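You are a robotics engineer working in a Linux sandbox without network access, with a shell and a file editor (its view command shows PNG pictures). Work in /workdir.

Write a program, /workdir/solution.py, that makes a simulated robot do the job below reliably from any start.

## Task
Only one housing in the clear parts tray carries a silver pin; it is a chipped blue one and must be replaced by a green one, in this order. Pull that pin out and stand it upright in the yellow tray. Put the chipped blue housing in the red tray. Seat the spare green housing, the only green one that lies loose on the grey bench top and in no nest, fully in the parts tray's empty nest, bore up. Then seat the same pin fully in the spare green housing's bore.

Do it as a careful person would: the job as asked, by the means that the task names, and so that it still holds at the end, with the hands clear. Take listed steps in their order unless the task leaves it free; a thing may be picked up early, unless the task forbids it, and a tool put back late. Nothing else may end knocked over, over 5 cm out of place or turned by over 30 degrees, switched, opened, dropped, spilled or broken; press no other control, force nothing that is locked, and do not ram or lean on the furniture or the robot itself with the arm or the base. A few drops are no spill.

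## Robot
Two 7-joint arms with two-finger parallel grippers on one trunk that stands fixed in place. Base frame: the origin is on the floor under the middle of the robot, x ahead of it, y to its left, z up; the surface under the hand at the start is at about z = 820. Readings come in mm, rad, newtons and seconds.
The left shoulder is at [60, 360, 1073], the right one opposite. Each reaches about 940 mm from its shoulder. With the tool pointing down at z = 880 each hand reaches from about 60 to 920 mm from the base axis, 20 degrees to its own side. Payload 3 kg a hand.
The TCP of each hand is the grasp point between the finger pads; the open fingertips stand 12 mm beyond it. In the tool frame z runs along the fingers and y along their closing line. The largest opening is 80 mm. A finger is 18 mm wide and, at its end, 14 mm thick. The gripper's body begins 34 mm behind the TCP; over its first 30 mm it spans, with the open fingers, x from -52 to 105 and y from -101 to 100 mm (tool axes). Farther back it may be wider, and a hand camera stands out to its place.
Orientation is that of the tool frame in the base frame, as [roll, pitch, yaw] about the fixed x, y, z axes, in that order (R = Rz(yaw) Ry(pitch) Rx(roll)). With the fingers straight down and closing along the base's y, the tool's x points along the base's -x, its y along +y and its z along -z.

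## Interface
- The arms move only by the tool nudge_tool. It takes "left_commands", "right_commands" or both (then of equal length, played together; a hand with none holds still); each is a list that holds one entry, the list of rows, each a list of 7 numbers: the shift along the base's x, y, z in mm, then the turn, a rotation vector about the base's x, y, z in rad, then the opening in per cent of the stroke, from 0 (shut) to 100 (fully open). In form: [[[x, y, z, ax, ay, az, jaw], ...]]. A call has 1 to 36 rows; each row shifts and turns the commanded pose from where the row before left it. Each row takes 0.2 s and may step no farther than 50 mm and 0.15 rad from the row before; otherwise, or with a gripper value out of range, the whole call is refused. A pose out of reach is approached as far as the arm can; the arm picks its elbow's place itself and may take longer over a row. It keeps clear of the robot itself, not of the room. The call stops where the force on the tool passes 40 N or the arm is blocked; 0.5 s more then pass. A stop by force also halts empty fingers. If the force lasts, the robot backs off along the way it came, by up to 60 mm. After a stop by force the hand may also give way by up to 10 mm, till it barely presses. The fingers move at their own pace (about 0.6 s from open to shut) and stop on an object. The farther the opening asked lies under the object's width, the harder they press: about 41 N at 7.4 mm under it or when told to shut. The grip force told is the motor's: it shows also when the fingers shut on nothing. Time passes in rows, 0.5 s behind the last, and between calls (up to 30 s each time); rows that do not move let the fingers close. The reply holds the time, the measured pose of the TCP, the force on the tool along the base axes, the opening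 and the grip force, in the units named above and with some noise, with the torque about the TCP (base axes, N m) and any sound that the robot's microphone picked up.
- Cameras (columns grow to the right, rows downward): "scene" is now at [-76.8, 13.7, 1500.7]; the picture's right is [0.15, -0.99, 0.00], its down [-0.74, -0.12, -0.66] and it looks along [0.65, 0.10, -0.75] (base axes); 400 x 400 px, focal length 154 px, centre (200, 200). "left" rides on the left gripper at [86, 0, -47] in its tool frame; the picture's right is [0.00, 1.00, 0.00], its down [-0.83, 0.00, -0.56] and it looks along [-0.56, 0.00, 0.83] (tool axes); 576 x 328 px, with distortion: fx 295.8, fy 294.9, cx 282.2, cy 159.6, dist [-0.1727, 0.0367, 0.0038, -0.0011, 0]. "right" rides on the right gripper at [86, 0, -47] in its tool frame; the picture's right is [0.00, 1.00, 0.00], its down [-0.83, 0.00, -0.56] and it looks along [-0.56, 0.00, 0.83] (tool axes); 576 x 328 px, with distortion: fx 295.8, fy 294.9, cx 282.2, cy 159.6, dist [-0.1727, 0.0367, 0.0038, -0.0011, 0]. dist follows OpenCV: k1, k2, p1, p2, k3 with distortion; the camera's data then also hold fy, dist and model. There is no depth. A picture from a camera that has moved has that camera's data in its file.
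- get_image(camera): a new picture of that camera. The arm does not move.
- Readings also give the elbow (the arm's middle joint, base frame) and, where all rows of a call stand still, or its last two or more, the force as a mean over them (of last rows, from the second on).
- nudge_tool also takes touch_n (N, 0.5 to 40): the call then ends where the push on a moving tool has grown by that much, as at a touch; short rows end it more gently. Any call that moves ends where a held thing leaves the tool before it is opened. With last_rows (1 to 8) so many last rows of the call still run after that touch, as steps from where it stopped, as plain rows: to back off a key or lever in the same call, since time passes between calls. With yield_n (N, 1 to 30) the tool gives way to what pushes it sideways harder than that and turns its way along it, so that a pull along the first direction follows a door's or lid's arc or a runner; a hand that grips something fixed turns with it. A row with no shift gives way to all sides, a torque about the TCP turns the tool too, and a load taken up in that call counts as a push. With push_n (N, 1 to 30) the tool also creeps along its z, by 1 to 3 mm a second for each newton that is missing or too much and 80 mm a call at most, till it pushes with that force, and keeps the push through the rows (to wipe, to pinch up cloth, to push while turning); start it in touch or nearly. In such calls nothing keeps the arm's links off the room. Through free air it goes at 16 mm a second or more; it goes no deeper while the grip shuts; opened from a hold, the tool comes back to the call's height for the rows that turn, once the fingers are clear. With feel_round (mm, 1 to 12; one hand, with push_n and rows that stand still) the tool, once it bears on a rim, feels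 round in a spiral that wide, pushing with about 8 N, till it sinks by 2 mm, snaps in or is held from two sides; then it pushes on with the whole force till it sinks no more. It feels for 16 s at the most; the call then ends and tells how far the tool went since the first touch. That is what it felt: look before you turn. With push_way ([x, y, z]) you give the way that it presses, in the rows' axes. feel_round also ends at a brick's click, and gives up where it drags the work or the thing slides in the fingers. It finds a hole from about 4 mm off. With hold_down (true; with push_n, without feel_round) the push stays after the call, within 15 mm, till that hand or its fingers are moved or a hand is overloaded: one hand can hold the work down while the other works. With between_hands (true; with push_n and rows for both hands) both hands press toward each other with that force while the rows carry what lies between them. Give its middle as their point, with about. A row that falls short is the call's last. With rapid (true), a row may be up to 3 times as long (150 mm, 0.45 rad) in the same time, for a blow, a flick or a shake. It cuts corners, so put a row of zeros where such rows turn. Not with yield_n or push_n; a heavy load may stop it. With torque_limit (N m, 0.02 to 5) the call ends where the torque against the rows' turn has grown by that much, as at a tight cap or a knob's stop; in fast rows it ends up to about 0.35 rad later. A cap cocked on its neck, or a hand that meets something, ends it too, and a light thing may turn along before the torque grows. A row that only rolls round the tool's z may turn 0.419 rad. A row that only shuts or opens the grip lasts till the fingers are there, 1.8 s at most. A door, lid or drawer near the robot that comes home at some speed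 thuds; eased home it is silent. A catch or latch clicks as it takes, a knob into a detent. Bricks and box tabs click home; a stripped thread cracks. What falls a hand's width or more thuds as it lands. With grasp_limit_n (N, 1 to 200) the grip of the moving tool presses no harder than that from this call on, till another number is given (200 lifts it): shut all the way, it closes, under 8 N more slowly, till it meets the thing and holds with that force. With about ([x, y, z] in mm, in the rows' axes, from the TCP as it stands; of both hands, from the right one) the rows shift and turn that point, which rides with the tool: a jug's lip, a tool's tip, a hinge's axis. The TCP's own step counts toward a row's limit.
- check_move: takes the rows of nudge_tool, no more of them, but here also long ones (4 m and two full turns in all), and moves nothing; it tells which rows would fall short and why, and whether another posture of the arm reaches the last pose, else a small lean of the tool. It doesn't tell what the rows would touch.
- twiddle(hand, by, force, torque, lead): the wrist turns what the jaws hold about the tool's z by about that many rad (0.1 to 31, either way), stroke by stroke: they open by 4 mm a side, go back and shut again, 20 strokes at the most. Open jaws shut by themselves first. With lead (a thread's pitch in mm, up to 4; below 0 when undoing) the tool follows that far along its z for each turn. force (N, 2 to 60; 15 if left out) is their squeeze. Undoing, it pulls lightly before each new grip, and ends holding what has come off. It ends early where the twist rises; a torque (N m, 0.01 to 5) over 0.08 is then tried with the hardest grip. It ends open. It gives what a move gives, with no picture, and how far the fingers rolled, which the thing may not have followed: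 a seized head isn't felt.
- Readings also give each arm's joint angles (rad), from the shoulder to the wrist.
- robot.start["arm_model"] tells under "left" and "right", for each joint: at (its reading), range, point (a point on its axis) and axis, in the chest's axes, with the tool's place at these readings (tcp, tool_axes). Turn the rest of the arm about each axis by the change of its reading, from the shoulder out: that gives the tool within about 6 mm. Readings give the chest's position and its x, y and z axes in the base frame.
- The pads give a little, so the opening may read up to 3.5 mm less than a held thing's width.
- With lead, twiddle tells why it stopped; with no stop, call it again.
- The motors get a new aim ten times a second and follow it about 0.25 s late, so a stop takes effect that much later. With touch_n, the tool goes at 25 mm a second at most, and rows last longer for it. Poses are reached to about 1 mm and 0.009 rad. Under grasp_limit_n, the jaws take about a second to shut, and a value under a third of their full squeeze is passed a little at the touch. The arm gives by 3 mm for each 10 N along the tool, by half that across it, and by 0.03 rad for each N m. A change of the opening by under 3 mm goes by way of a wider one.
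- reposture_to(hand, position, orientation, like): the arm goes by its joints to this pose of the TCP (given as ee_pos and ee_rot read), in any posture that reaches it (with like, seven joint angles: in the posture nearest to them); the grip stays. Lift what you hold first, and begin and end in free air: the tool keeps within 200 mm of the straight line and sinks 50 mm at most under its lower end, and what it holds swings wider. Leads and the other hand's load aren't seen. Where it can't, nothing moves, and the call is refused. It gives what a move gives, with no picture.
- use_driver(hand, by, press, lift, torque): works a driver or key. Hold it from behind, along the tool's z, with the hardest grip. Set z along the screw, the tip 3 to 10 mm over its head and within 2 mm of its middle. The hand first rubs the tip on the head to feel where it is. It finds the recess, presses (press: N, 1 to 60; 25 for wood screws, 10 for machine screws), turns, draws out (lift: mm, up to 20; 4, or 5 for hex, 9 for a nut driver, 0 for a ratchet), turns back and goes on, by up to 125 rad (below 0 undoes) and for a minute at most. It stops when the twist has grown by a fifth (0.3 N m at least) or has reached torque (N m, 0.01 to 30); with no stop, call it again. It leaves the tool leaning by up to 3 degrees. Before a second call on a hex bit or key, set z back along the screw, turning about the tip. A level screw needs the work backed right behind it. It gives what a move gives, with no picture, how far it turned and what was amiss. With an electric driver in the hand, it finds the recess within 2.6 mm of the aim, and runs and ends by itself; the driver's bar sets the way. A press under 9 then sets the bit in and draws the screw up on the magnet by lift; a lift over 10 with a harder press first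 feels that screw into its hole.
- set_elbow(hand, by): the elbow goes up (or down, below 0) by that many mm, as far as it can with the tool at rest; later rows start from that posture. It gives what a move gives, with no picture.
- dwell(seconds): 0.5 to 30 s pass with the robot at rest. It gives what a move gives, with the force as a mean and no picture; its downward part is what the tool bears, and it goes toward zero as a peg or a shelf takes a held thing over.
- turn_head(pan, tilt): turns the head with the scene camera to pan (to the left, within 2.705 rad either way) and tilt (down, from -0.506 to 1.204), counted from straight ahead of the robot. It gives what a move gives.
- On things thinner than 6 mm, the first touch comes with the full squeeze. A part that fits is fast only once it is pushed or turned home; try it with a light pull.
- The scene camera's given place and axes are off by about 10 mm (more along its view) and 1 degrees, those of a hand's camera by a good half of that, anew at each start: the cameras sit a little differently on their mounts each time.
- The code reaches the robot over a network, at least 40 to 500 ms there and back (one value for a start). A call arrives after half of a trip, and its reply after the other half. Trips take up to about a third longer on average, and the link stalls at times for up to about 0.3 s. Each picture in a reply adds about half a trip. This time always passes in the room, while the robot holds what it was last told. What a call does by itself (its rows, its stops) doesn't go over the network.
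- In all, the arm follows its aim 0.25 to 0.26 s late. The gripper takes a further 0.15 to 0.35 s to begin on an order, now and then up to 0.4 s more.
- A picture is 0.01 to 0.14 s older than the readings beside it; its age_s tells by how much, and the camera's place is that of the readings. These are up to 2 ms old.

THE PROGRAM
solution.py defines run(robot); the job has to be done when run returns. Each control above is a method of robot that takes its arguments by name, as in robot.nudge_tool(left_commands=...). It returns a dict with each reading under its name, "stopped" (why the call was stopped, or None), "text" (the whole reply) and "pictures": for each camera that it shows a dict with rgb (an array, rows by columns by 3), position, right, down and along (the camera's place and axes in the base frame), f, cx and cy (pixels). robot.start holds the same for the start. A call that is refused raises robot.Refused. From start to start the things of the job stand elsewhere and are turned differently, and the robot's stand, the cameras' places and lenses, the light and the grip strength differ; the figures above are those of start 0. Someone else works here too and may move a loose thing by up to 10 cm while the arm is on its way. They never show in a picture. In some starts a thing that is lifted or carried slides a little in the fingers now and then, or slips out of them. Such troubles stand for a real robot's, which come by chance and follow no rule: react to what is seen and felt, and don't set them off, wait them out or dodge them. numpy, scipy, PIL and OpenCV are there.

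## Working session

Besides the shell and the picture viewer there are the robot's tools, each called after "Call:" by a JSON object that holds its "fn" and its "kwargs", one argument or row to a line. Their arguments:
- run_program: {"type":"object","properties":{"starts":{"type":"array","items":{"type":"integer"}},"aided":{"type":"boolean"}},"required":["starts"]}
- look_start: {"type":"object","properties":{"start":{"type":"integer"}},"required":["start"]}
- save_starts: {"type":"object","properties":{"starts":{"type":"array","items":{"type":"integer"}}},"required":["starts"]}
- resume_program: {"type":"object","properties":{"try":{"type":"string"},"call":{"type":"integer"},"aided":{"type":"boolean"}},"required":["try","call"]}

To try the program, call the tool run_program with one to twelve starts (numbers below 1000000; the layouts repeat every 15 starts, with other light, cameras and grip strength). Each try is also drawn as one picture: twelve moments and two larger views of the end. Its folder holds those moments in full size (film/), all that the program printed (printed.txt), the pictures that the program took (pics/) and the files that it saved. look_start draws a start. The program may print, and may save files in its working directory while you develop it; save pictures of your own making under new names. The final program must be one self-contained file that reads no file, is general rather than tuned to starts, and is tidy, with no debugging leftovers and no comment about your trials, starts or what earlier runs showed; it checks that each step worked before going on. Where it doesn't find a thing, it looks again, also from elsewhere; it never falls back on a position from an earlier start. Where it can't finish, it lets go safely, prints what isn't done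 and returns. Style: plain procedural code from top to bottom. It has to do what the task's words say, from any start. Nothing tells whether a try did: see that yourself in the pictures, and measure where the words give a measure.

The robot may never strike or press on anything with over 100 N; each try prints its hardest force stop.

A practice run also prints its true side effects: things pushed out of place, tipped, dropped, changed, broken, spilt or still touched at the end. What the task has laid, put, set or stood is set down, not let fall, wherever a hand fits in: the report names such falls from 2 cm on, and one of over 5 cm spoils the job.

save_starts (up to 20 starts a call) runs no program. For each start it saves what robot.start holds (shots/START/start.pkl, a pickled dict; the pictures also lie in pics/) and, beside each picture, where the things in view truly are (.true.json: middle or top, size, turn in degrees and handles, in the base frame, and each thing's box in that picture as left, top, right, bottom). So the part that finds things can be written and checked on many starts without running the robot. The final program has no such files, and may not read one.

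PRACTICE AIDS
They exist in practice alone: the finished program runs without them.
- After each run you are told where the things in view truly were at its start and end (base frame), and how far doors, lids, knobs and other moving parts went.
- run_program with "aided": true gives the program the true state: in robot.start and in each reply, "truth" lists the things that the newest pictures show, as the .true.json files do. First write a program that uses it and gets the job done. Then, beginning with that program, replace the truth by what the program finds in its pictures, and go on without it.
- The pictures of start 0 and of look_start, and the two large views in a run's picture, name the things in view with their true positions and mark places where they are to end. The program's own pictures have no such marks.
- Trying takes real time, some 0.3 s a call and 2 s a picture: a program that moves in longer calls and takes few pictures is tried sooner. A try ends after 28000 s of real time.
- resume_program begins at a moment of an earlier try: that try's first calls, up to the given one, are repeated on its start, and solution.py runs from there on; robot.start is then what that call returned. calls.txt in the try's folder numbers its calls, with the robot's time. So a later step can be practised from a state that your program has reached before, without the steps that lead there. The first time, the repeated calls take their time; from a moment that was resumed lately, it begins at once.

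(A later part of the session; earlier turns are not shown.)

```bash
cd /workdir/dev; cat src/c1_fit.py src/c2_map.py
```

```text
# ---------------------------------------------------------------- fitting outlines

def housing_loops(kind):
    top = HEIGHT[kind]
    return [rounded_box(FLANGE_HALF, FLANGE_CORNER, 1.2), rounded_box(FLANGE_HALF, FLANGE_CORNER, FLANGE_TOP),
            circle(BOSS_RADIUS[kind], FLANGE_TOP), circle(BOSS_RADIUS[kind], top - 0.4),
            circle(BORE_RADIUS[0], top - 0.7), circle(BORE_RADIUS[1], 1.2)]


TRAY_LOOPS = [rounded_box(TRAY_HALF - 8, 10.0, 2.0), rounded_box(TRAY_HALF, 10.0, TRAY_HEIGHT)]
LOOPS = {"green": housing_loops("green"), "blue": housing_loops("blue"),
         "pin": [circle(PIN_RADIUS, 1.0), circle(PIN_RADIUS, PIN_LENGTH - 0.4)],
         "seated pin": [circle(PIN_RADIUS, HEIGHT["blue"] + 2.0), circle(PIN_RADIUS, PIN_LENGTH - 0.4)],
         "nest": [rounded_box(NEST_HALF, 2.0, NEST_RIM)],
         "yellow": TRAY_LOOPS, "red": TRAY_LOOPS}


def normals_of(curve, closed=True):
    along = np.roll(curve, -1, 0) - np.roll(curve, 1, 0) if closed else np.gradient(curve, axis=0)
    return unit(np.c_[along[:, 1], -along[:, 0]])


def covers(loops, spots):
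    """Which spots of a flat picture a part covers, given its loops in that picture."""
    covered = in_hull(np.vstack(loops[:2]), spots)
    if len(loops) > 2:
        covered |= in_hull(np.vstack(loops[2:4]), spots)
        covered &= ~(in_hull(loops[4], spots) & in_hull(loops[5], spots))
    return covered


def pad_outline(view, pose):
    """The borders between a black finger pad and the light finger or the background."""
    lines = [np.linspace(a, b, 10) for a, b in (((8.8, 9.3, -3.5), (8.8, 9.3, 7.0)),
                                                ((8.8, 2.5, 9.4), (8.8, 7.0, 9.4)),
                                                ((6.3, 8.1, -6.0), (1.8, 8.1, -6.0)))]
    points = np.vstack(lines)
    normals = np.vstack([normals_of(project(view, apply(pose, line)), False) for line in lines])
    away = project(view, apply(pose, points)) - project(view, apply(pose, np.array([8.8, 3.0, 0.0])))
    return points, normals * np.sign((normals * away).sum(1, keepdims=True))


def outline(view, kind, pose):
    """The points of a part, in its own frame, that should show as edges, and their outward normals."""
    if kind == "pad":
        return pad_outline(view, pose)
    loops = [flatten(view, apply(pose, loop)) for loop in LOOPS[kind]]
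    points, spots = np.vstack(LOOPS[kind]), np.vstack(loops)
    normals = np.vstack([normals_of(loop) for loop in loops])
    seen_from = apply(invert(pose), eye(view)[1])
    off_axis = np.hypot(*seen_from[:2])
    if kind == "nest":
        side = np.ones(len(points))
    else:
        close, wide = [covers(loops, spots - gap * normals) * 1.0 - covers(loops, spots + gap * normals)
                       for gap in (0.0006, 0.008)]
        side = close * (close == wide)
    if kind in BOSS_RADIUS and abs(seen_from[2]) > 3.3 * off_axis:
        # Looking into the bore, its wall is dark, and the rims of the near face show all the way round.
        loop = np.repeat(range(len(loops)), [len(each) for each in loops])
        for k, way in {3: -1, 4: 1, 5: 0}.items() if seen_from[2] > 0 else {4: 0, 5: -1}.items():
            side[loop == k] = way
    if kind.endswith("pin"):
        side[:len(side) // 2] *= kind == "pin"
        side[(points[:, 2] > PIN_LENGTH - 2) & (seen_from[2] > PIN_LENGTH)] = 1
        for way in (1, -1) if off_axis > 1.5 * PIN_RADIUS else ():
            flank = outward(np.arctan2(seen_from[1], seen_from[0]) + way * np.arccos(PIN_RADIUS / off_axis))
            line = PIN_RADIUS * flank + np.outer(np.linspace(points[0, 2] + 2, PIN_LENGTH - 4, 14), UP)
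            points, side = np.vstack([points, line]), np.r_[side, np.ones(len(line))]
            normals = np.vstack([normals, normals_of(flatten(view, apply(pose, line)), False)])
    keep = (side != 0) & in_sight(view, apply(pose, points))
    return points[keep], normals[keep] * side[keep, None]


def edge_strength(view, kind, pixels, normals, blur=0.75):
    """How strongly the kind's edge shows at the pixels: a colour step, any step, or a white line."""
    if kind == "nest":
        inner, middle, outer = [sample(view[kind], pixels + gap * normals) for gap in (-2, 0, 2)]
        return middle - (inner + outer) / 2
    image = view["rgb"] if kind.endswith("pin") else view[kind]
    step = sample(image, pixels - blur * normals) - sample(image, pixels + blur * normals)
    return np.linalg.norm(step, axis=-1) if kind.endswith("pin") else step


def find_edges(view, kind, pixels, normals, reach):
    """The best edge along each normal within reach (pixels), and a weight for it."""
    offsets = span(reach + 0.5, 0.5)
    strength = edge_strength(view, kind, pixels[:, None] + offsets[:, None] * normals[:, None], normals[:, None])
    inner = strength[:, 1:-1]
    score = inner * (inner >= strength[:, 2:]) * (inner > strength[:, :-2]) * np.exp(-(offsets[1:-1] / reach) ** 2)
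    best, each = score.argmax(1) + 1, np.arange(len(pixels))
    a, b, c = strength[each, best - 1], strength[each, best], strength[each, best + 1]
    shift = offsets[best] + 0.5 * np.clip(0.5 * (a - c) / np.minimum(a - 2 * b + c, -1e-6), -1, 1)
    inside = ((pixels > 3) & (pixels < np.array(view["rgb"].shape[1::-1]) - 4)).all(1)
    return pixels + shift[:, None] * normals, inside * (score.max(1) > 2.5) * np.sqrt(np.clip(b / 16, 0, 1))


def shift_scores(view, kind, pose, shifts, rough=False):
    """How well the part's outline meets edges after each of the shifts, from 0 to 1."""
    points, normals = [each[::3 if rough else 1] for each in outline(view, kind, pose)]
    if len(points) < 10:
        return np.zeros(len(shifts))
    pixels = project(view, apply(pose, points) + shifts[:, None])
    strength = edge_strength(view, kind, pixels, normals, 3.0 if rough else 0.75)
    return (np.maximum(strength, 0) / (np.abs(strength) + 12)).mean(1)


def fit(views, parts, guess, spread, reaches=(4.0, 2.5, 1.5)):
    """Adjust numbers till the outlines of parts(view, numbers), a list of (kind, pose), meet the edges.

    Returns the numbers and the share of the outlines that lies on an edge.
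    """
    numbers = guess = np.array(guess, float)

    def misses(trial):
        placed = [parts(view, trial) for view in views]
        return np.concatenate([((project(views[v], apply(placed[v][k][1], points)) - edges) * normals).sum(1)
                               for v, k, points, normals, edges, _ in marks])

    for reach in reaches:
        marks = []
        for v, view in enumerate(views):
            for k, (kind, pose) in enumerate(parts(view, numbers)):
                points, normals = outline(view, kind, pose)
                if len(points):
                    found = find_edges(view, kind, project(view, apply(pose, points)), normals, reach)
                    marks.append((v, k, points, normals, *found))
        if not marks:
            return numbers, 0.0
        weights = np.concatenate([mark[-1] for mark in marks])
        numbers = least_squares(lambda trial: np.r_[misses(trial) * weights, 0.3 * (trial - guess) / spread],
                                numbers, loss="cauchy", f_scale=reach / 4, x_scale=spread, max_nfev=12).x
    return numbers, float(np.sum(weights * (np.abs(misses(numbers)) < 0.9)) / max(len(weights), 30))


def fit_pose(views, kind, pose, spread, held=False, **options):
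    """Refine a pose, given in the tool's frame if held; spread is how far it may shift and turn."""
    pivot = UP * HEIGHT.get(kind, 0.0) / 2

    def moved(numbers):
        rot = turn(numbers[3:]) @ pose[0]
        return rot, apply(pose, pivot) + numbers[:3] - rot @ pivot

    def parts(view, numbers):
        return [(kind, compose(view["tool"], moved(numbers)) if held else moved(numbers))]

    numbers, quality = fit(views, parts, np.zeros(6), np.array(spread, float), **options)
    return moved(numbers), quality


def fit_standing(views, kind, place, reach, yaws=(0.0,), rise=0.01, tilt=1e-4):
    """The pose and quality of an upright part within reach of the place, starting from the best of the yaws."""
    shifts = grid(span(reach, 1.0), span(reach, 1.0), [0.0])
    scores = np.array([sum(shift_scores(view, kind, (turn(UP * yaw), place), shifts) for view in views)
                       for yaw in yaws])
    y, s = np.unravel_index(scores.argmax(), scores.shape)
    return fit_pose(views, kind, (turn(UP * yaws[y]), place + shifts[s]), [5, 5, rise, tilt, tilt, 0.2])


HOUSING_ATTITUDES = attitudes(np.vstack([grid([0], [0, 180], np.arange(0, 180, 15)),
                                         grid(np.arange(0, 360, 60), [25, 155], np.arange(0, 180, 23)),
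                                         grid(np.arange(0, 360, 20), [60, 103], [0, 90])]))


def fit_any_way_up(views, kind, place, rots, height):
    """Poses, with their quality, for a part whose middle is at most a height above the place."""
    rough = kind != "pin"
    steps = span(12.0, 3.0) if rough else span(4.5, 1.5)
    shifts = grid(steps, steps, np.arange(7.0, height, 5.0 if rough else 3.0))
    guesses = [(rot, place - rot @ UP * HEIGHT[kind] / 2) for rot in rots]
    scores = np.array([sum(shift_scores(view, kind, guess, shifts, rough) for view in views) for guess in guesses])
    starts = [(guesses[g][0], guesses[g][1] + shifts[scores[g].argmax()])
              for g in np.argsort(-scores.max(1))[:6 if rough else 2]]
    reaches = (6.0, 4.0, 2.5, 1.5) if rough else (3.0, 2.0, 1.5)
    return [fit_pose(views, kind, pose, [5, 5, 5, 0.2, 0.2, 0.2], reaches=reaches) for pose in starts]


def pads(view):
    half = view["opening"] / 2
    return [("pad", compose(view["tool"], (np.diag([1.0, side, 1.0]), np.array([0.0, side * half, 0.0]))))
            for side in (1, -1)]


def calibrate(views, housings=()):
    """Fit the mount that the views share to the fingers and to green housings that stand on one level.

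    Returns that level and the quality of the fit.
    """
    mount = views[0]["mount"]
    if not housings:
        mount[:] = 0
        shifts = grid(span(15.0, 1.0), span(15.0, 1.0), span(26.0, 2.0))
        scores = sum(shift_scores(view, *pad, -shifts @ view["axes"].T) for view in views for pad in pads(view))
        mount[:3] = shifts[scores.argmax()]

    def parts(view, numbers):
        mount[:] = numbers[:6]
        standing = [("green", (turn(UP * yaw), np.array([x, y, numbers[6]])))
                    for x, y, yaw in numbers[7:].reshape(-1, 3)]
        return pads(view) + standing

    guess = np.r_[mount, BENCH_Z + NEST_ABOVE_BENCH, [n for rot, pos in housings for n in (*pos[:2], yaw_of(rot))]]
    numbers, quality = fit(views, parts, guess, np.r_[MOUNT_SPREAD, 5.0, [5.0, 5.0, 0.2] * len(housings)])
    mount[:] = numbers[:6]
    return numbers[6], quality


# ---------------------------------------------------------------- a height map of the bench

def skin(kind):
    """Points all over a part, in its own frame."""
    if kind == "pin":
        return np.vstack([circle(PIN_RADIUS, z, 16) for z in np.linspace(0, PIN_LENGTH, 9)])
    return np.vstack([rounded_box(FLANGE_HALF, FLANGE_CORNER, z) for z in (0, FLANGE_TOP)]
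                     + [circle(BOSS_RADIUS[kind], z, 24) for z in np.linspace(FLANGE_TOP + 3, HEIGHT[kind], 3)])


def middle_of(kind, pose):
    return apply(pose, UP * HEIGHT[kind] / 2)


def furniture(job, boxes):
    below_nest = at_height(job["nest"][1], BENCH_Z)
    return [below_nest + grid(box[:2], box[2:4], box[4:]) for box in boxes]


def height_map(shapes):
    """Heights by x and y. Each shape, a set of points, fills its outline with its top, over the earlier ones."""
    heights = np.full(MAP_SHAPE, BENCH_Z, np.float32)
    for shape in shapes:
        cells = np.round((shape[:, :2] - MAP_ORIGIN) / MAP_CELL).astype(np.int32)
        cv2.fillConvexPoly(heights, cv2.convexHull(cells[:, ::-1].copy()), float(shape[:, 2].max()))
    return heights


def height_at(heights, points):
    cells = np.round((points[..., :2] - MAP_ORIGIN) / MAP_CELL).astype(int)
    return heights[np.clip(cells[..., 0], 0, MAP_SHAPE[0] - 1), np.clip(cells[..., 1], 0, MAP_SHAPE[1] - 1)]


def widened(heights, margin):
    size = 2 * round(margin / MAP_CELL) + 1
    return cv2.dilate(heights, cv2.getStructuringElement(cv2.MORPH_ELLIPSE, (size, size)))


def obstacles(job, part):
    """The height map of all that is known to be on the bench, but for the part."""
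    nest = job["nest"][1]
    shapes = furniture(job, PLATFORMS + KEEP_OFF)
    for middle, yaw in [(nest + WHITE_TRAY, 0.0)] + [tray for tray in job["trays"].values() if tray]:
        pose = turn(UP * yaw), at_height(middle, BENCH_Z)
        shapes += [apply(pose, rounded_box(TRAY_HALF - inward, 10.0, z)) for inward, z in TRAY_WALL]
    shapes.append(apply(job["nest"], rounded_box(NEST_HALF, 2.0, 0.0)))
    shapes += [nest + offset + circle(BOSS_RADIUS["green"], HEIGHT["green"]) for offset in OTHER_NESTS]
    for other in (job[kind] for kind in HEIGHT if job[kind] is not part):
        if other["pose"] is not None:
            shapes.append(apply(other["pose"], skin(other["kind"])))
        elif other["last_seen"] is not None:
            shapes.append(at_height(other["last_seen"], BENCH_Z) + circle(50.0, HEIGHT[other["kind"]]))
    return height_map(shapes)


def floor_at(job, points):
    """The points, moved onto the bench or the station's platforms."""
    heights = height_at(height_map(furniture(job, PLATFORMS)), points)
    return np.concatenate([points[..., :2], np.maximum(heights, BENCH_Z + TRAY_FLOOR / 2)[..., None]], -1)


BODY = np.vstack([grid(span(31, 8), span(101, 8), [-34]), grid(np.arange(41, 106, 8), span(32, 8), [-34]),
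                  grid([-52], span(32, 8), [-46]), circle(55, -110), circle(60, -170), circle(60, -230)])
FINGER = np.vstack([grid(span(9, 4.5), np.linspace(0, thickness, 5), [z])
                    for thickness, z in ((14, 12), (17, 0), (21, -17))])


def gripper(opening):
    """Points on the underside of the hand, in the tool's frame."""
    finger = FINGER + (0, opening / 2, 0)
    return np.vstack([BODY, finger, finger * (1, -1, 1)])


def clearance(heights, points):
    return (points[..., 2] - height_at(heights, points)).min(-1)
```

```bash
cd /workdir/dev; cat src/d_move.py src/e1_find.py
```

```text
# ---------------------------------------------------------------- moving a hand

def hand_rot(heading, lean):
    """The tool's orientation with the fingers leaning toward the heading, and the camera on that side."""
    return turn(UP * heading) @ turn([0.0, -lean, 0.0]) @ np.diag([1.0, -1.0, -1.0])


def reading(job, name):
    return job["reply"][job["hand"] + "_" + name]


def arm(job):
    return job["arms"][job["hand"]]


def hand_pose(job):
    """The tool's orientation, place, heading and lean as measured."""
    rot = Rotation.from_euler("xyz", reading(job, "ee_rot")).as_matrix()
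    heading = nearest_angle(np.arctan2(rot[0, 1], -rot[1, 1]), arm(job)["heading"])
    return rot, reading(job, "ee_pos") + arm(job)["offset"], heading, np.arctan2(rot[2, 0], -rot[2, 2])


def shoulder(job):
    return SHOULDER * (1, SIDE[job["hand"]], 1)


def radial(job, place):
    """The heading from the shoulder to the place."""
    return float(np.arctan2(*(place - shoulder(job))[1::-1]))


def in_steps(start, waypoints, step, angle=0.125):
    """Small steps on the straight lines through waypoints, all given as (place, heading, lean)."""
    steps = []
    for last, point in zip([start] + waypoints, waypoints):
        change = [new - old for new, old in zip(point, last)]
        count = int(max(np.linalg.norm(change[0]) / step, np.hypot(*change[1:]) / angle)) + 1
        steps += [[old + by * k / count for old, by in zip(last, change)] for k in range(1, count + 1)]
    return steps


def rows_to(job, waypoints, step, angle=0.125):
    """Rows that take the tool straight through the waypoints."""
    (rot, place, *attitude), rows = hand_pose(job), []
    for new_place, heading, lean in in_steps((place, *attitude), waypoints, step, angle):
        new_rot = hand_rot(heading, lean)
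        rows.append([*new_place - place, *Rotation.from_matrix(new_rot @ rot.T).as_rotvec(), arm(job)["jaw"]])
        rot, place = new_rot, new_place
    return np.array(rows).tolist()


def still(job, count):
    return [[0.0] * 6 + [arm(job)["jaw"]]] * count


def check_hold(job):
    """Raise an error if the held part has left the fingers."""
    part = job["held"]
    if part and reading(job, "gripper_width") < part["width"] - 2:
        job["reply"] = job["robot"].dwell(seconds=0.6)
        part["width"] = reading(job, "gripper_width")
        if part["width"] < 10:
            job["held"], part["last_seen"] = None, hand_pose(job)[1]
            arm(job)["jaw"] = 100.0
            play(job, [[0.0, 0.0, 3.0, 0.0, 0.0, 0.0, 100.0]] * 2)
            raise RuntimeError(f"the {part['name']} slipped out of the fingers")


def play(job, rows, **options):
    """Play rows on the working hand. Returns whether they ended at a touch; any other stop is an error."""
    for first in range(0, len(rows), 36):
        commands = {job["hand"] + "_commands": [rows[first:first + 36]]}
        job["reply"] = job["robot"].nudge_tool(**commands, **options)
        arm(job)["heading"] += sum(row[5] for row in rows[first:first + 36]) / 2
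        arm(job)["heading"] = hand_pose(job)[2]
        stopped = job["reply"]["stopped"]
        check_hold(job)
        if stopped and ("as much as was asked" in stopped or "feel_round" in options):
            return True
        if stopped:
            raise RuntimeError(stopped)
    return False


def move(job, place, heading=None, lean=None, step=30.0, **options):
    _, _, old_heading, old_lean = hand_pose(job)
    point = (place, old_heading if heading is None else heading, old_lean if lean is None else lean)
    return play(job, rows_to(job, [point], step), **options)


def settle(job, place, heading, lean, within=0.5):
    """Go to a pose close by, and make up for what the arm misses it by."""
    for _ in range(4):
        move(job, place, heading, lean, step=15.0)
        if apart(hand_pose(job)[1], place) < within:
            break
    if np.linalg.norm(hand_pose(job)[1] - place) > 4:
        raise RuntimeError("the hand does not reach its place")


def set_jaw(job, opening):
    """Open the fingers to so many mm, or shut them."""
    arm(job)["jaw"] = float(np.clip(opening / 0.8, 0, 100))
    play(job, still(job, 2))


def hub(job, z):
    """The free place in front of the nest, where the hand can turn all the way round."""
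    return at_height(job["station"] + (-360, -60, 0), z)


def route(job, place, heading, lean):
    """Waypoints over everything on the bench. Wide turns, and ways into or out of the station, go by the hub."""
    _, start, old_heading, old_lean = hand_pose(job)
    z = CARRY_Z + GRIP_HEIGHT[job["held"]["kind"]] if job["held"] else TRAVEL_Z
    points = [(at_height(start, z), old_heading, old_lean)] if start[2] < z - 3 else []
    if job["station"] is not None:
        via = hub(job, max(z, (start[2] + place[2]) / 2))
        if abs(heading - old_heading) > 2.0:
            points += [(via, old_heading, old_lean), (via, heading, lean)]
        elif (start[0] > via[0] + 15) != (place[0] > via[0] + 15):
            points.append((via, heading, lean) if place[0] > start[0] else (via, old_heading, old_lean))
    if place[2] < z - 3:
        points.append((at_height(place, z), heading, lean))
    return points + [(place, heading, lean)]


def kept_low(job, waypoints):
    """The same way with the held part low, where it cannot fall far, but clear of all that it passes."""
    part, start, end = job["held"], hand_pose(job)[1:], waypoints[-1]
    heights = np.maximum(widened(obstacles(job, part), 14.0), BENCH_Z + TRAY_HEIGHT)
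    points = np.vstack([gripper(part["width"]), apply(part["grasp"], skin(part["kind"]))])
    level = [(at_height(place, start[0][2]), heading, lean) for place, heading, lean in waypoints]
    steps = [start] + in_steps(start, level, 22.0)
    least = [place[2] + 15 - clearance(heights, apply((hand_rot(*attitude), place), points))
             for place, *attitude in steps]
    least = np.minimum(least, CARRY_Z + GRIP_HEIGHT[part["kind"]])
    least[[0, -1]] = np.maximum(least[[0, -1]], [start[0][2], end[0][2]])
    ramp = 16.0 * np.arange(len(steps))
    levels = (least - np.abs(ramp[:, None] - ramp)).max(1)
    return [(at_height(place, z), *attitude) for (place, *attitude), z in zip(steps, levels)] + [end]


def follow(job, waypoints):
    rows = rows_to(job, kept_low(job, waypoints), 30.0, 0.13) if job["held"] else rows_to(job, waypoints, 45.0)
    play(job, rows + still(job, 4))


def wound_up(job):
    return np.abs(reading(job, "joint angles")[:5:2]).max() > 1.8


def unwind(job, heading=0.0, lean=LEAN):
    """At the hub, take the arm into the posture that reaches farthest, with its elbow up."""
    for z in TRAVEL_Z + np.arange(0, 160, 20):
        follow(job, route(job, hub(job, z), heading, lean))
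        job["reply"] = job["robot"].set_elbow(hand=job["hand"], by=300)
        try:
            job["reply"] = job["robot"].reposture_to(hand=job["hand"], position=reading(job, "ee_pos"),
                                                     orientation=reading(job, "ee_rot"), like=ELBOW_UP)
        except job["robot"].Refused:
            continue
        return check_hold(job)


def travel(job, place, heading, lean=LEAN):
    if apart(place, shoulder(job)) > 700 and wound_up(job):
        unwind(job, heading, lean)
    follow(job, route(job, place, heading, lean))


def in_reach(job, waypoints):
    rows = rows_to(job, waypoints, 150.0, 0.4)
    return "every row is in reach" in job["robot"].check_move(**{job["hand"] + "_commands": [rows]})["text"]


def park(job):
    """Take the working hand to its side, out of the head camera's sight of the bench."""
    side = SIDE[job["hand"]]
    if apart(hand_pose(job)[1], PARK * (1, side, 1)) > 20:
        travel(job, PARK * (1, side, 1), side * np.pi / 3, 0.0)


def use_hand(job, hand):
    if hand != job["hand"]:
        park(job)
        job["hand"] = hand


def look(job):
    """A view from the working hand's camera. It also ties the tool's readings to that camera."""
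    picture = job["robot"].get_image(camera=job["hand"])["pictures"][job["hand"]]
    view = make_view(picture, arm(job)["mount"], reading(job, "gripper_width"), arm(job)["camera_at"])
    arm(job)["offset"] = view["tool"][1] - reading(job, "ee_pos")
    return view


def look_down_on(job, place, heading, height=110.0):
    travel(job, place + UP * height - 45 * outward(heading), heading)
    return look(job)


def look_from_two_sides(job, place, height, turned=0.0):
    """Two views of a place, taken side by side from within reach and well away from the post."""
    nest, aside = job["nest"][1], 25 + 0.17 * height
    if place[0] > nest[0] - 420:
        place = np.array([place[0], min(place[1], nest[1] + 50 - aside), place[2]])
    distance, heading = apart(place, shoulder(job)), radial(job, place)
    place = place - max(distance - 870 + 60 * turned, 0) * outward(heading)
    # Near the shoulder the hand comes from the side, so that the wrist has room.
    heading += SIDE[job["hand"]] * (turned + 1.4 * np.clip((560 - distance) / 150, 0, 1))
    arm(job)["jaw"] = 100.0
    return [look_down_on(job, place + way * aside * outward(heading + np.pi / 2), heading, height) for way in (1, -1)]


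def survey(job):
    """Views from above that together show the station and the bench before it, taken from the same places each time."""
    (x, y, _), side = job["station"], SIDE[job["hand"]]
    places = [(x - 70, y), (x - 70, y - 120), (x - 280, y - 160),
              (x - 490, -170 * side), (x - 490, 60 * side), (x - 280, y)]
    arm(job)["jaw"] = 100.0
    return [look_down_on(job, at_height(place, BENCH_Z), radial(job, job["station"]), 265.0) for place in places]


def look_over_bench(job):
    """A view from the head camera."""
    park(job)
    return make_view(job["robot"].get_image(camera="scene")["pictures"]["scene"], np.zeros(6))


# ---------------------------------------------------------------- finding things

ALL_YAWS = np.radians(np.arange(0, 180, 15))


def neighbours(spot, spots):
    return sum(20 < apart(spot, other) < 135 for other in spots)


def blue_candidates(scene):
    """Blue housings in the parts tray, those among green ones first."""
    middle = np.array([800.0, 0.0, BENCH_Z + NEST_ABOVE_BENCH + 10])
    greens, blues = colour_spots(scene, "green", middle, 540.0, 0.12), colour_spots(scene, "blue", middle, 540.0, 0.04)
    nested = [spot for spot in blues if neighbours(spot, greens + blues) > 1]
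    return sorted(nested, key=lambda spot: neighbours(spot, blues) - neighbours(spot, greens))


def inspect(job, spot):
    """Look at a blue housing from close by. If it carries a pin, measure it, the pin and their nest."""
    use_hand(job, "left" if spot[1] > -20 else "right")
    job["station"], level = spot, BENCH_Z + NEST_ABOVE_BENCH
    heading = radial(job, spot)
    views = [look_down_on(job, at_height(spot, level) - 20 * outward(heading), heading, 180.0)]
    calibrate(views)
    spots = colour_spots(views[0], "blue", spot, 110.0, 0.2)
    if not spots:
        return False
    place = at_height(min(spots, key=lambda other: apart(other, spot)), level)
    place = fit_standing(views, "seated pin", place, 16.0)[0][1]
    heading = radial(job, place)
    views.append(look_down_on(job, place, heading))
    travel(job, place + UP * 78, heading)
    views.append(look(job))
    greens = [fit_standing(views[:1], "green", at_height(other, level), 10.0, ALL_YAWS)
              for other in colour_spots(views[0], "green", place + UP * 10, 120.0)]
    level, _ = calibrate(views, [pose for pose, quality in greens if quality > 0.4])
    pin, pin_quality = fit_standing(views, "seated pin", at_height(place, level), 6.0)
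    nest, nest_quality = fit_standing(views[1:], "nest", pin[1], 4.0, ALL_YAWS)
    if pin_quality < 0.65 or nest_quality < 0.45:
        return False
    job["nest"], job["station"] = nest, nest[1]
    job["pin"]["pose"], job["blue"]["pose"] = pin, nest
    return True


def find_pinned_housing(job):
    for hand in ("right", "left"):
        use_hand(job, hand)
    job["robot"].turn_head(pan=job["pan"], tilt=0.8)
    job["pan"] = 0.2 - job["pan"]
    job["scene"] = look_over_bench(job)
    if not any(inspect(job, spot) for spot in blue_candidates(job["scene"])[:3]):
        raise RuntimeError("no blue housing with a pin in it was found")
    job["trays"] = {colour: tray_in_scene(job, colour) for colour in ("yellow", "red")}
    job["green"]["last_seen"] = next(iter(loose_in_scene(job, "green")), None)
    job["survey"] = survey(job)


def tray_in_scene(job, colour):
    return tray_in_view(job["scene"], colour, np.array([480.0, 0.0, BENCH_Z]), 561.0)


def loose_in_scene(job, kind):
    """Where the head camera shows a housing's colour on the open bench."""
    nest = job["nest"][1]
    spots = colour_spots(job["scene"], kind, np.array([nest[0] - 500, 0.0, BENCH_Z + 10]), 420.0, 0.06)
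    return [spot for spot in spots if OPEN_BENCH_X[0] < spot[0] < nest[0] - 170 and spot[1] < nest[1] + 380]


def measure_tray(job, colour, views):
    """Refine the tray's place by its rim, if that shows well enough."""
    middle, yaw = job["trays"][colour]
    (rot, place), quality = fit_standing(views, colour, at_height(middle, BENCH_Z), 18.0, yaw + span(0.09, 0.03))
    if quality > 0.5:
        job["trays"][colour] = place + UP * TRAY_FLOOR, yaw_of(rot)


def find_tray(job, colour):
    """Bring the hand over the tray and return the middle of its floor."""
    tray = job["trays"][colour]
    for height in (105.0, 150.0, 150.0, 180.0, 150.0):
        if tray is None:
            job["scene"] = look_over_bench(job)
            tray = tray_in_scene(job, colour)
            continue
        aimed, heading = tray[0], tray_heading(job, tray)
        view = look_down_on(job, aimed, heading, height)
        tray = job["trays"][colour] = tray_in_view(view, colour, aimed, 240.0)
        if tray and apart(tray[0], aimed) < 45 and abs(tray_heading(job, tray) - heading) < 0.2:
            measure_tray(job, colour, [view])
            return job["trays"][colour][0]
    raise RuntimeError(f"the {colour} tray was not found")


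def tray_heading(job, tray):
    """A heading at which the ends of the gripper's body stay over the tray, not over what stands beside it."""
    across = nearest_angle(tray[1] + np.pi / 2, radial(job, tray[0]) - 0.2, np.pi)
    return across + np.clip(radial(job, tray[0]) - across, -0.7, 0.7)


def in_nest(job, place):
    return apart(place, job["nest"][1]) < 8


def looks_like(job, part, place):
    in_bore = in_nest(job, place) and place[2] < job["nest"][1][2] + HEIGHT["green"] - 3
    return "seated pin" if part["kind"] == "pin" and in_bore else part["kind"]


def guesses_for(job, kind, views, middle, reach):
    """Where within reach of the middle the views show something of the kind. A wide search leaves out fixed things."""
    floor = floor_at(job, plane(middle, reach + 36, 1.5 if kind == "pin" else 3.0))
    free = (np.abs(floor - middle)[..., :2] < reach).all(-1) & (floor[..., 0] > OPEN_BENCH_X[0])
    if reach > 30:
        half = {"green": NEST_HALF, "blue": None, "pin": (12.0, 12.0)}[kind]
        fixed = [job["nest"][1] + offset + rounded_box(half, 2.0, 0.0) for offset in OTHER_NESTS if half]
        free &= height_at(widened(height_map(furniture(job, KEEP_OFF) + fixed), 6.0), floor) == BENCH_Z
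    if kind == "pin":
        on_a_housing = [18.0] if reach < 100 and not on_open_bench(middle) else []
        return [guess for z in [0.0] + on_a_housing for guess in pin_guesses(views, floor + UP * z, free)]
    shown = np.mean([colour_at(view, kind, floor + UP * 12) > 0 for view in views], 0)
    return [(spot, HOUSING_ATTITUDES, 1.0) for spot in patches(shown * free, floor, 0.12)[:2]]


def matches(job, part, views, middle, reach):
    """Poses in which the part fits the views while it rests on something, with their scores, best first."""
    kind, found = part["kind"], []
    near, around = [widened(obstacles(job, part), margin) for margin in (6.0, 30.0)]
    for spot, rots, likeness in guesses_for(job, kind, views, middle, reach):
        doubt = 0.9 ** sum(apart(spot, place) < 30 for place, _ in part["tried"])
        fits = fit_any_way_up(views, kind, spot, rots, np.clip(height_at(around, spot) - spot[2], 0, 35) + 30)
        for pose, quality in sorted(fits, key=lambda each: -each[1]):
            points = apply(pose, skin(kind))
            if points[:, 2].min() > spot[2] - 7 and clearance(near, points) < 6:
                found.append((quality * likeness * doubt, pose))
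                break
    return sorted(found, key=lambda each: -each[0])


def look_closely(job, part, place, reach=60.0):
    """The score and pose of the part if it lies within reach of the place, else a score of 0.

    A weak match gets a second pair of views, from another side.
    """
    views = []
    for turned in (0.0, 0.8):
        views += look_from_two_sides(job, floor_at(job, place), 125.0, turned)
        for colour, tray in job["trays"].items():
            if tray and apart(place, tray[0]) < 150:
                measure_tray(job, colour, views)
        found = next(iter(matches(job, part, views, place, reach)), (0.0, None))
        if not FAINT / 2 < found[0] < SURE:
            break
    return found if found[0] > FAINT else (0.0, None)


def changes(job):
    """Places that look different since the first survey, and not because a housing stands there now."""
    points = floor_at(job, plane(job["station"] * (1, 0.5, 1) - (330, 0, 0), 540.0, 2.0)) + UP * PIN_RADIUS
    changed, seen = np.sum([differs(*pair, points) for pair in zip(job["survey"], survey(job))], 0)
    share = changed / np.maximum(seen, 1) * (points[..., 0] > OPEN_BENCH_X[0])
    for pose in (job[kind]["pose"] for kind in BOSS_RADIUS):
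        if pose is not None:
            share *= np.linalg.norm((points - pose[1])[..., :2], axis=2) > 38
    return peaks(cv2.GaussianBlur(np.float32(share), (0, 0), 7.0), points, 0.14, 55, 6)


def places_to_search(job, part):
    """First where the part was last, then where the head camera shows its colour, then all over the bench."""
    last = job["nest"][1] if part["last_seen"] is None else part["last_seen"]
    yield last
    if part["kind"] != "pin":
        job["scene"] = look_over_bench(job)
        yield from loose_in_scene(job, part["kind"])[:2]
    sweep = [(-70, -60), (-280, -20), (-280, -240), (-500, -20), (-500, 220), (-500, -260)]
    yield from sorted((job["nest"][1] + (x, y, 0) for x, y in sweep), key=lambda place: apart(place, last))


def leads(job, part):
    """Where a lost part may lie: the place, how far from it, and the weight of a match there.

    The pin has no colour, and much on the bench looks a little like it; so it is sought where something has changed.
    """
    kind = part["kind"]
    if kind == "pin":
        yield from ((spot, 24.0, 2.5) for spot in changes(job))
        yield job["nest"][1], 60.0, 1.0
    for place in places_to_search(job, part):
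        views = look_from_two_sides(job, floor_at(job, place), 200.0)
        for score, pose in matches(job, part, views, place, 225.0)[:3]:
            if score > DOUBTFUL:
                yield middle_of(kind, pose), 60.0, 0.7 if kind == "pin" else 1.0


def locate(job, part):
    """Search for a part that may lie any way up. A doubtful match counts only if no better one turns up."""
    best, checked = (DOUBTFUL, None), []
    for place, reach, weight in leads(job, part):
        if all(apart(place, other) > 25 for other in checked):
            checked.append(place)
            score, pose = look_closely(job, part, place, reach)
            best = max(best, (score * weight, pose), key=lambda each: each[0])
        if best[0] >= SURE:
            break
    if best[1] is None:
        raise RuntimeError(f"the {part['name']} was not found")
    note_pose(job, part, best[1])


def note_pose(job, part, pose):
    """Keep the pose of a part that was found lying about. One that is all but upright is taken to stand."""
    if pose is not None:
        part["last_seen"] = middle_of(part["kind"], pose)
        if part["kind"] == "pin" and pose[0][2, 2] < 0:
            pose = compose(pose, PIN_REVERSED)
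        if tilt_of(pose[0]) < 0.09:
            foot, floor = pose[1], height_at(obstacles(job, part), pose[1])
            pose = turn(UP * yaw_of(pose[0])), at_height(foot, floor if abs(foot[2] - floor) < 3 else foot[2])
    part.update(pose=pose, astray=True)


def look_in_hand(job):
    """Measure how the held part sits in the fingers now, and return its pose in the base frame."""
    part, view = job["held"], look(job)
    kind, spread = looks_like(job, part, apply(view["tool"], part["grasp"][1])), [3, 1, 3, 0.015, 0.05, 0.05]
    grasp, quality = fit_pose([view], kind, part["grasp"], spread, held=True)
    if quality < 0.75 and kind != "seated pin":
        rot, foot = part["grasp"]
        shifts = grid(span(15.0, 1.5), [0.0], span(15.0, 1.5))
        nods = [turn([0.0, angle, 0.0]) for angle in span(0.21, 0.07)]
        guesses = [(nod @ rot @ turn(UP * yaw), nod @ foot)
                   for nod in nods for yaw in ([0.0] if kind == "pin" else span(0.6, 0.1))]
        scores = np.array([shift_scores(view, kind, compose(view["tool"], guess), shifts @ view["tool"][0].T)
                           for guess in guesses])
        for g in np.argsort(-scores.max(1))[:3]:
            other = fit_pose([view], kind, (guesses[g][0], guesses[g][1] + shifts[scores[g].argmax()]), spread, True)
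            if other[1] > quality + 0.03:
                grasp, quality = other
    if quality > 0.4:
        part["grasp"] = grasp
    return compose(view["tool"], part["grasp"])
```

```bash
cd /workdir/dev; cat src/e2_stray.py
```

```text
# ---------------------------------------------------------------- parts that lie any way up

def holds(kind):
    """Where a part can be gripped: height on its axis, offset from it, width, and the axis across its flats, if any."""
    if kind == "pin":
        return ([(z, 0, 2 * PIN_RADIUS, None) for z in (5, 14, 24, 34, 43)]
                + [(PIN_LENGTH / 2, offset, PIN_LENGTH, 2) for offset in (-5, 0, 5)])
    return ([(HEIGHT[kind] - down, 0, 2 * BOSS_RADIUS[kind], None) for down in (0, 4)]
            + [(FLANGE_TOP / 2, 0, 2 * FLANGE_HALF[axis], axis) for axis in (0, 1)])


def headings_at(job, place, step):
    """Headings all the way round, within the range of the wrist."""
    return radial(job, place) + SIDE[job["hand"]] * np.radians(np.arange(-50, 300, step))


def within_arms_length(job, place, rot):
    return np.linalg.norm(place - 190 * rot[:, 2] - shoulder(job)) < 803


def short_of_upright(lean, height):
    """How far a lean lies beyond those at which the hand clears the bench, with the TCP at that height."""
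    lean = nearest_angle(lean, 0.0)
    return abs(lean - np.clip(lean, -0.3, 0.65 + height / 70))


def opening_for(points, width, skew):
    """How far the fingers must open round a part's points in the tool's frame; None if more is in their way."""
    spread = 2 * np.abs(points[(np.abs(points[:, 0]) < 10.5) & (points[:, 2] < 13), 1]).max(initial=0)
    fair = width - 3 < spread < (width + 22 * np.sin(skew)) / np.cos(skew) + 1.5 and points[:, 2].min() > -32
    return spread + 8 if fair else None


def possible_grasps(job, part):
    """Ways to take the part as it lies, whatever stands round it. The cost favours those that can stand it up."""
    kind, pose, found = part["kind"], part["pose"], []
    points, axis = apply(pose, skin(kind)), pose[0][:, 2]
    for heading, (z, offset, width, flats) in product(headings_at(job, pose[1], 5), holds(kind)):
        across = np.abs(outward(heading + np.pi / 2) @ pose[0]).clip(0, 1)
        skew = np.arcsin(across[2]) if flats is None else np.arccos(across[flats])
        tipped = np.arctan2(axis @ outward(heading), axis[2])
        leans = (-0.45, -0.35, -0.17, 0, 0.17, 0.35, 0.43, LEAN, 0.7) if skew < 0.45 else ()
        for lean, lift in product(leans, (2, 6, 10, 14) if flats == 2 else (2, 4.5, 8)):
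            rot, place = hand_rot(heading, lean), apply(pose, UP * z) + UP * lift + offset * outward(heading)
            opening = opening_for((points - place) @ rot, width, skew)
            if opening is None:
                continue
            short = [short_of_upright(lean + tipped, z)]
            short += [short_of_upright(lean + tipped + np.pi, PIN_LENGTH - z)] if kind == "pin" else []
            cost = 4 * skew + lift / 12 + abs(offset) / 20 + 0.1 * abs(lean - 0.2) + abs(z - HEIGHT[kind] / 2) / 200
            cost += 1.2 if flats == 2 else 3 * min(*short, 0.3) + 0.2 * min(short)
            # An upturned housing is first laid on the long edge of its flange, by a grasp that leans back.
            cost += 0.8 * (kind != "pin" and axis[2] < -0.7 and (flats != 0 or lean > -0.1))
            cost += 0.05 * abs(heading - radial(job, place))
            cost += sum(apart(place, old) < 12 and abs(heading - turned) < 0.3 for old, turned in part["tried"])
            found.append({"cost": cost, "at": (place, heading, lean), "rot": rot, "width": width, "opening": opening,
                          "reverse": np.argmin(short) == 1, "points": apply((rot, place), gripper(opening))})
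    return found


def shut_on(job, part, pose, least, most):
    """Shut the fingers on the part, check the width between them, and lift it."""
    opening = arm(job)["jaw"] * 0.8
    set_jaw(job, 0)
    rot, place, heading, lean = hand_pose(job)
    part.update(pose=None, last_seen=middle_of(part["kind"], pose))
    if not least < reading(job, "gripper_width") < most:
        set_jaw(job, opening)
        raise RuntimeError(f"the fingers did not shut on the {part['name']}")
    rot, foot = compose(invert((rot, place)), pose)
    centred = foot - (0, middle_of(part["kind"], (rot, foot))[1], 0)
    part.update(grasp=(rot, centred), width=reading(job, "gripper_width"), tried=[])
    job["held"] = part
    move(job, place + UP * 30, heading, lean, step=8.0)


def take_as_it_lies(job, part):
    """Take the part with the best grasp that there is room for. If there is none, draw it into the open."""
    heights, grasps, pose = obstacles(job, part), possible_grasps(job, part), part["pose"]
    points = np.array([grasp["points"] for grasp in grasps]).reshape(len(grasps), len(gripper(0.0)), 3)
    tight, wide = widened(heights, 2.0), widened(heights, 6.0)
    fits = clearance(tight, points) > 1.5
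    costs = np.array([grasp["cost"] for grasp in grasps]) + 0.7 * (clearance(wide, points) < 1.5)
    usable = [grasps[g] for g in np.argsort(costs)
              if fits[g] and costs[g] < 4.8 and within_arms_length(job, grasps[g]["at"][0], grasps[g]["rot"])]
    part.update(pose=None, astray=True)
    for grasp in usable[:60:2]:
        place, heading, lean = grasp["at"]
        above = place - 55 * grasp["rot"][:, 2]
        if in_reach(job, route(job, above, heading, lean) + [grasp["at"]]):
            break
    else:
        return draw_into_the_open(job, part, pose, heights, points)
    part["tried"].append((place, heading))
    wider = [opening for opening in grasp["opening"] + np.array([6, 12, 18])
             if clearance(wide, apply((grasp["rot"], place), gripper(opening))) > 1.5]
    arm(job)["jaw"] = min(max([grasp["opening"]] + wider) / 0.8, 100.0)
    travel(job, above, heading, lean)
    settle(job, place - 40 * grasp["rot"][:, 2], heading, lean, 1.0)
    if move(job, place, heading, lean, step=4.0, touch_n=4) and hand_pose(job)[1][2] > place[2] + 3:
        move(job, above, heading, lean)
        raise RuntimeError(f"the hand met something on its way down to the {part['name']}")
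    shut_on(job, part, compose(pose, PIN_REVERSED) if grasp["reverse"] else pose, grasp["width"] - 5, grasp["opening"])


def way_into_the_open(part, pose, heights, grasp_points):
    """The easiest shift after which one of the grasps has room. A pin slides far along its axis but rolls little."""
    points, wide = apply(pose, skin(part["kind"])), widened(heights, 2.0)
    axis = unit(pose[0][:, 2] * (1, 1, 0))

    def rolling(shift):
        return (shift - axis * (shift @ axis)) * (part["kind"] == "pin")

    def buried(shift):
        return np.mean(points[:, 2] < height_at(heights, points + shift) - 3)

    shifts = [length * outward(way + np.arctan2(axis[1], axis[0]))
              for length in (12, 24, 36, 55, 90, 130) for way in np.radians(np.arange(0, 360, 22.5))]
    for shift in sorted(shifts, key=lambda each: np.linalg.norm(each) + 2 * np.linalg.norm(rolling(each))):
        if max(buried(shift * share) for share in (0.25, 0.5, 0.75, 1)) < buried(0 * shift) + 0.02:
            if (clearance(wide, grasp_points + shift) > 1.5).any():
                roll = rolling(shift)
                return shift - roll + 5 * unit(shift - roll) + unit(roll) * min(2 * np.linalg.norm(roll), 18)
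    raise RuntimeError(f"there is no room to take the {part['name']}")


def draw_into_the_open(job, part, pose, heights, grasp_points):
    """Press lightly on the part with the shut fingers, and draw it away from what is in the way."""
    stroke = way_into_the_open(part, pose, heights, grasp_points)
    points, middle = apply(pose, skin(part["kind"])), middle_of(part["kind"], pose)
    top = at_height(middle, points[np.linalg.norm((points - middle)[:, :2], axis=1) < 21, 2].max())
    wide, options = widened(heights, 2.0), []
    for heading, lean, ahead in grid(headings_at(job, top, 15), [0.0, 0.25, LEAN], [0, 3, 6, 9]):
        rot = hand_rot(heading, lean)
        place = top + ahead * unit(stroke) - rot @ (-9 * (lean > 0), 0, 12)
        path = np.vstack([apply((rot, place + share * stroke), gripper(0.0)) for share in (0, 0.5, 1)])
        if clearance(wide, path) > 1.5 and within_arms_length(job, place, rot):
            options.append((ahead / 10 + lean + 0.1 * abs(heading - radial(job, top)), (place, heading, lean)))
    for _, (place, heading, lean) in sorted(options, key=lambda option: option[0])[:30]:
        if in_reach(job, route(job, place, heading, lean)):
            break
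    else:
        raise RuntimeError(f"the {part['name']} is out of reach")
    arm(job)["jaw"] = 0.0
    travel(job, place + UP * 20, heading, lean)
    if move(job, place - UP * 8, heading, lean, step=3.0, touch_n=3):
        rows = rows_to(job, [(hand_pose(job)[1] + stroke, heading, lean)], 3.0)
        play(job, rows, push_n=4, push_way=[0, 0, -1])
    move(job, hand_pose(job)[1] + UP * 30, heading, lean, step=10.0)
    note_pose(job, part, look_closely(job, part, middle + stroke / 2)[1])


def resting_lean(job):
    """The lean that stands the held part up, or else lets it lie still, and how far it then reaches below the TCP."""
    kind, grasp = job["held"]["kind"], job["held"]["grasp"]
    points, hand, options = apply(grasp, skin(kind)), gripper(reading(job, "gripper_width")), []
    on_short_edge = kind != "pin" and abs(grasp[0][1, 0]) < 0.9
    for lean in np.arange(-0.45, 1.33, 0.02):
        rot = hand_rot(0.0, lean)
        tilt, depth = tilt_of(rot @ grasp[0]), -(points @ rot[2]).min()
        lying = min(abs(tilt - ON_ITS_SIDE[kind]) + on_short_edge, np.pi - tilt + 0.22)
        cost = (tilt - 1 if tilt < TOPPLES_AT[kind] else lying) + 0.05 * abs(lean)
        options.append((cost + max(0.0, 3 - depth - (hand @ rot[2]).min()) / 4, lean, depth))
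    return min(options)[1:]


def free_spots(job, lean, depth):
    """Spots on the front of the bench, best first, each with a heading at which the hand has room there."""
    part, side, (_, here, old_heading, _) = job["held"], SIDE[job["hand"]], hand_pose(job)
    heights, options = obstacles(job, part), []
    room = MAP_CELL * cv2.distanceTransform(np.uint8(heights == BENCH_Z), cv2.DIST_L2, 5)
    wide, hand, (x, y, _) = widened(heights, 20.0), gripper(80.0), job["station"]
    spots = grid(x + np.arange(-560, -439, 20), side * np.arange(-260, 161, 20), [BENCH_Z])
    for spot, turned in product(spots[spots[:, 1] < y + 230], (-0.3, 0.4, 1.0, 1.4, 1.9, 2.7, 3.5)):
        heading = radial(job, spot) + side * turned
        cost = 0.4 * max(abs(apart(spot, shoulder(job)) - 560) - 80, 0) + 0.1 * apart(spot, here)
        cost += 25 * abs(lean * (turned - 1.4)) + 5 * abs(heading - old_heading) - min(height_at(room, spot), 100)
        cost += 100 * any(apart(spot, place) < 120 for place, _ in part["tried"])
        if clearance(wide, apply((hand_rot(heading, lean), spot + UP * depth), hand)) > -4:
            options.append((cost, spot, heading))
    return [option[1:] for option in sorted(options, key=lambda option: option[0])]


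def go_over_free_spot(job):
    """Take the held part to a free spot where the arm can set it down. Returns the spot and the heading."""
    (lean, depth), refused = resting_lean(job), []
    for spot, heading in free_spots(job, lean, depth):
        if len(refused) < 25 and all(apart(spot, old) > 70 or abs(heading - way) > 0.3 for old, way in refused):
            waypoints = route(job, spot + UP * 85, hand_pose(job)[2], 0.0) + [(spot + UP * 85, heading, 0.0)]
            if in_reach(job, waypoints + [(spot + UP * (depth + above), heading, lean) for above in (50, -5)]):
                follow(job, waypoints)
                return spot, heading
            refused.append((spot, heading))
    unwind(job)
    raise RuntimeError("the arm reaches no free spot on the bench")


def set_on_bench(job):
    """Set the held part down on a free spot, upright if the grasp allows, else so that the next grasp does."""
    part = job["held"]
    spot, heading = go_over_free_spot(job)
    for above in (50, 42):
        look_in_hand(job)
        lean, depth = resting_lean(job)
        move(job, spot + UP * (depth + above), heading, lean, step=20.0)
    for force in (3, 7):
        touched = move(job, spot + UP * (depth - 18), heading, lean, step=3.0, touch_n=force)
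        if touched and hand_pose(job)[1][2] < spot[2] + depth + 10:
            break
    else:
        part["tried"].append((spot, heading))
        move(job, spot + UP * (depth + 70), heading, lean, step=12.0)
        raise RuntimeError(f"the {part['name']} did not come down onto the bench")
    job["held"], part["last_seen"], part["tried"] = None, spot, []
    set_jaw(job, reading(job, "gripper_width") + 22)
    move(job, hand_pose(job)[1] + UP * 70, heading, lean, step=12.0)
    note_pose(job, part, look_closely(job, part, spot)[1])
```

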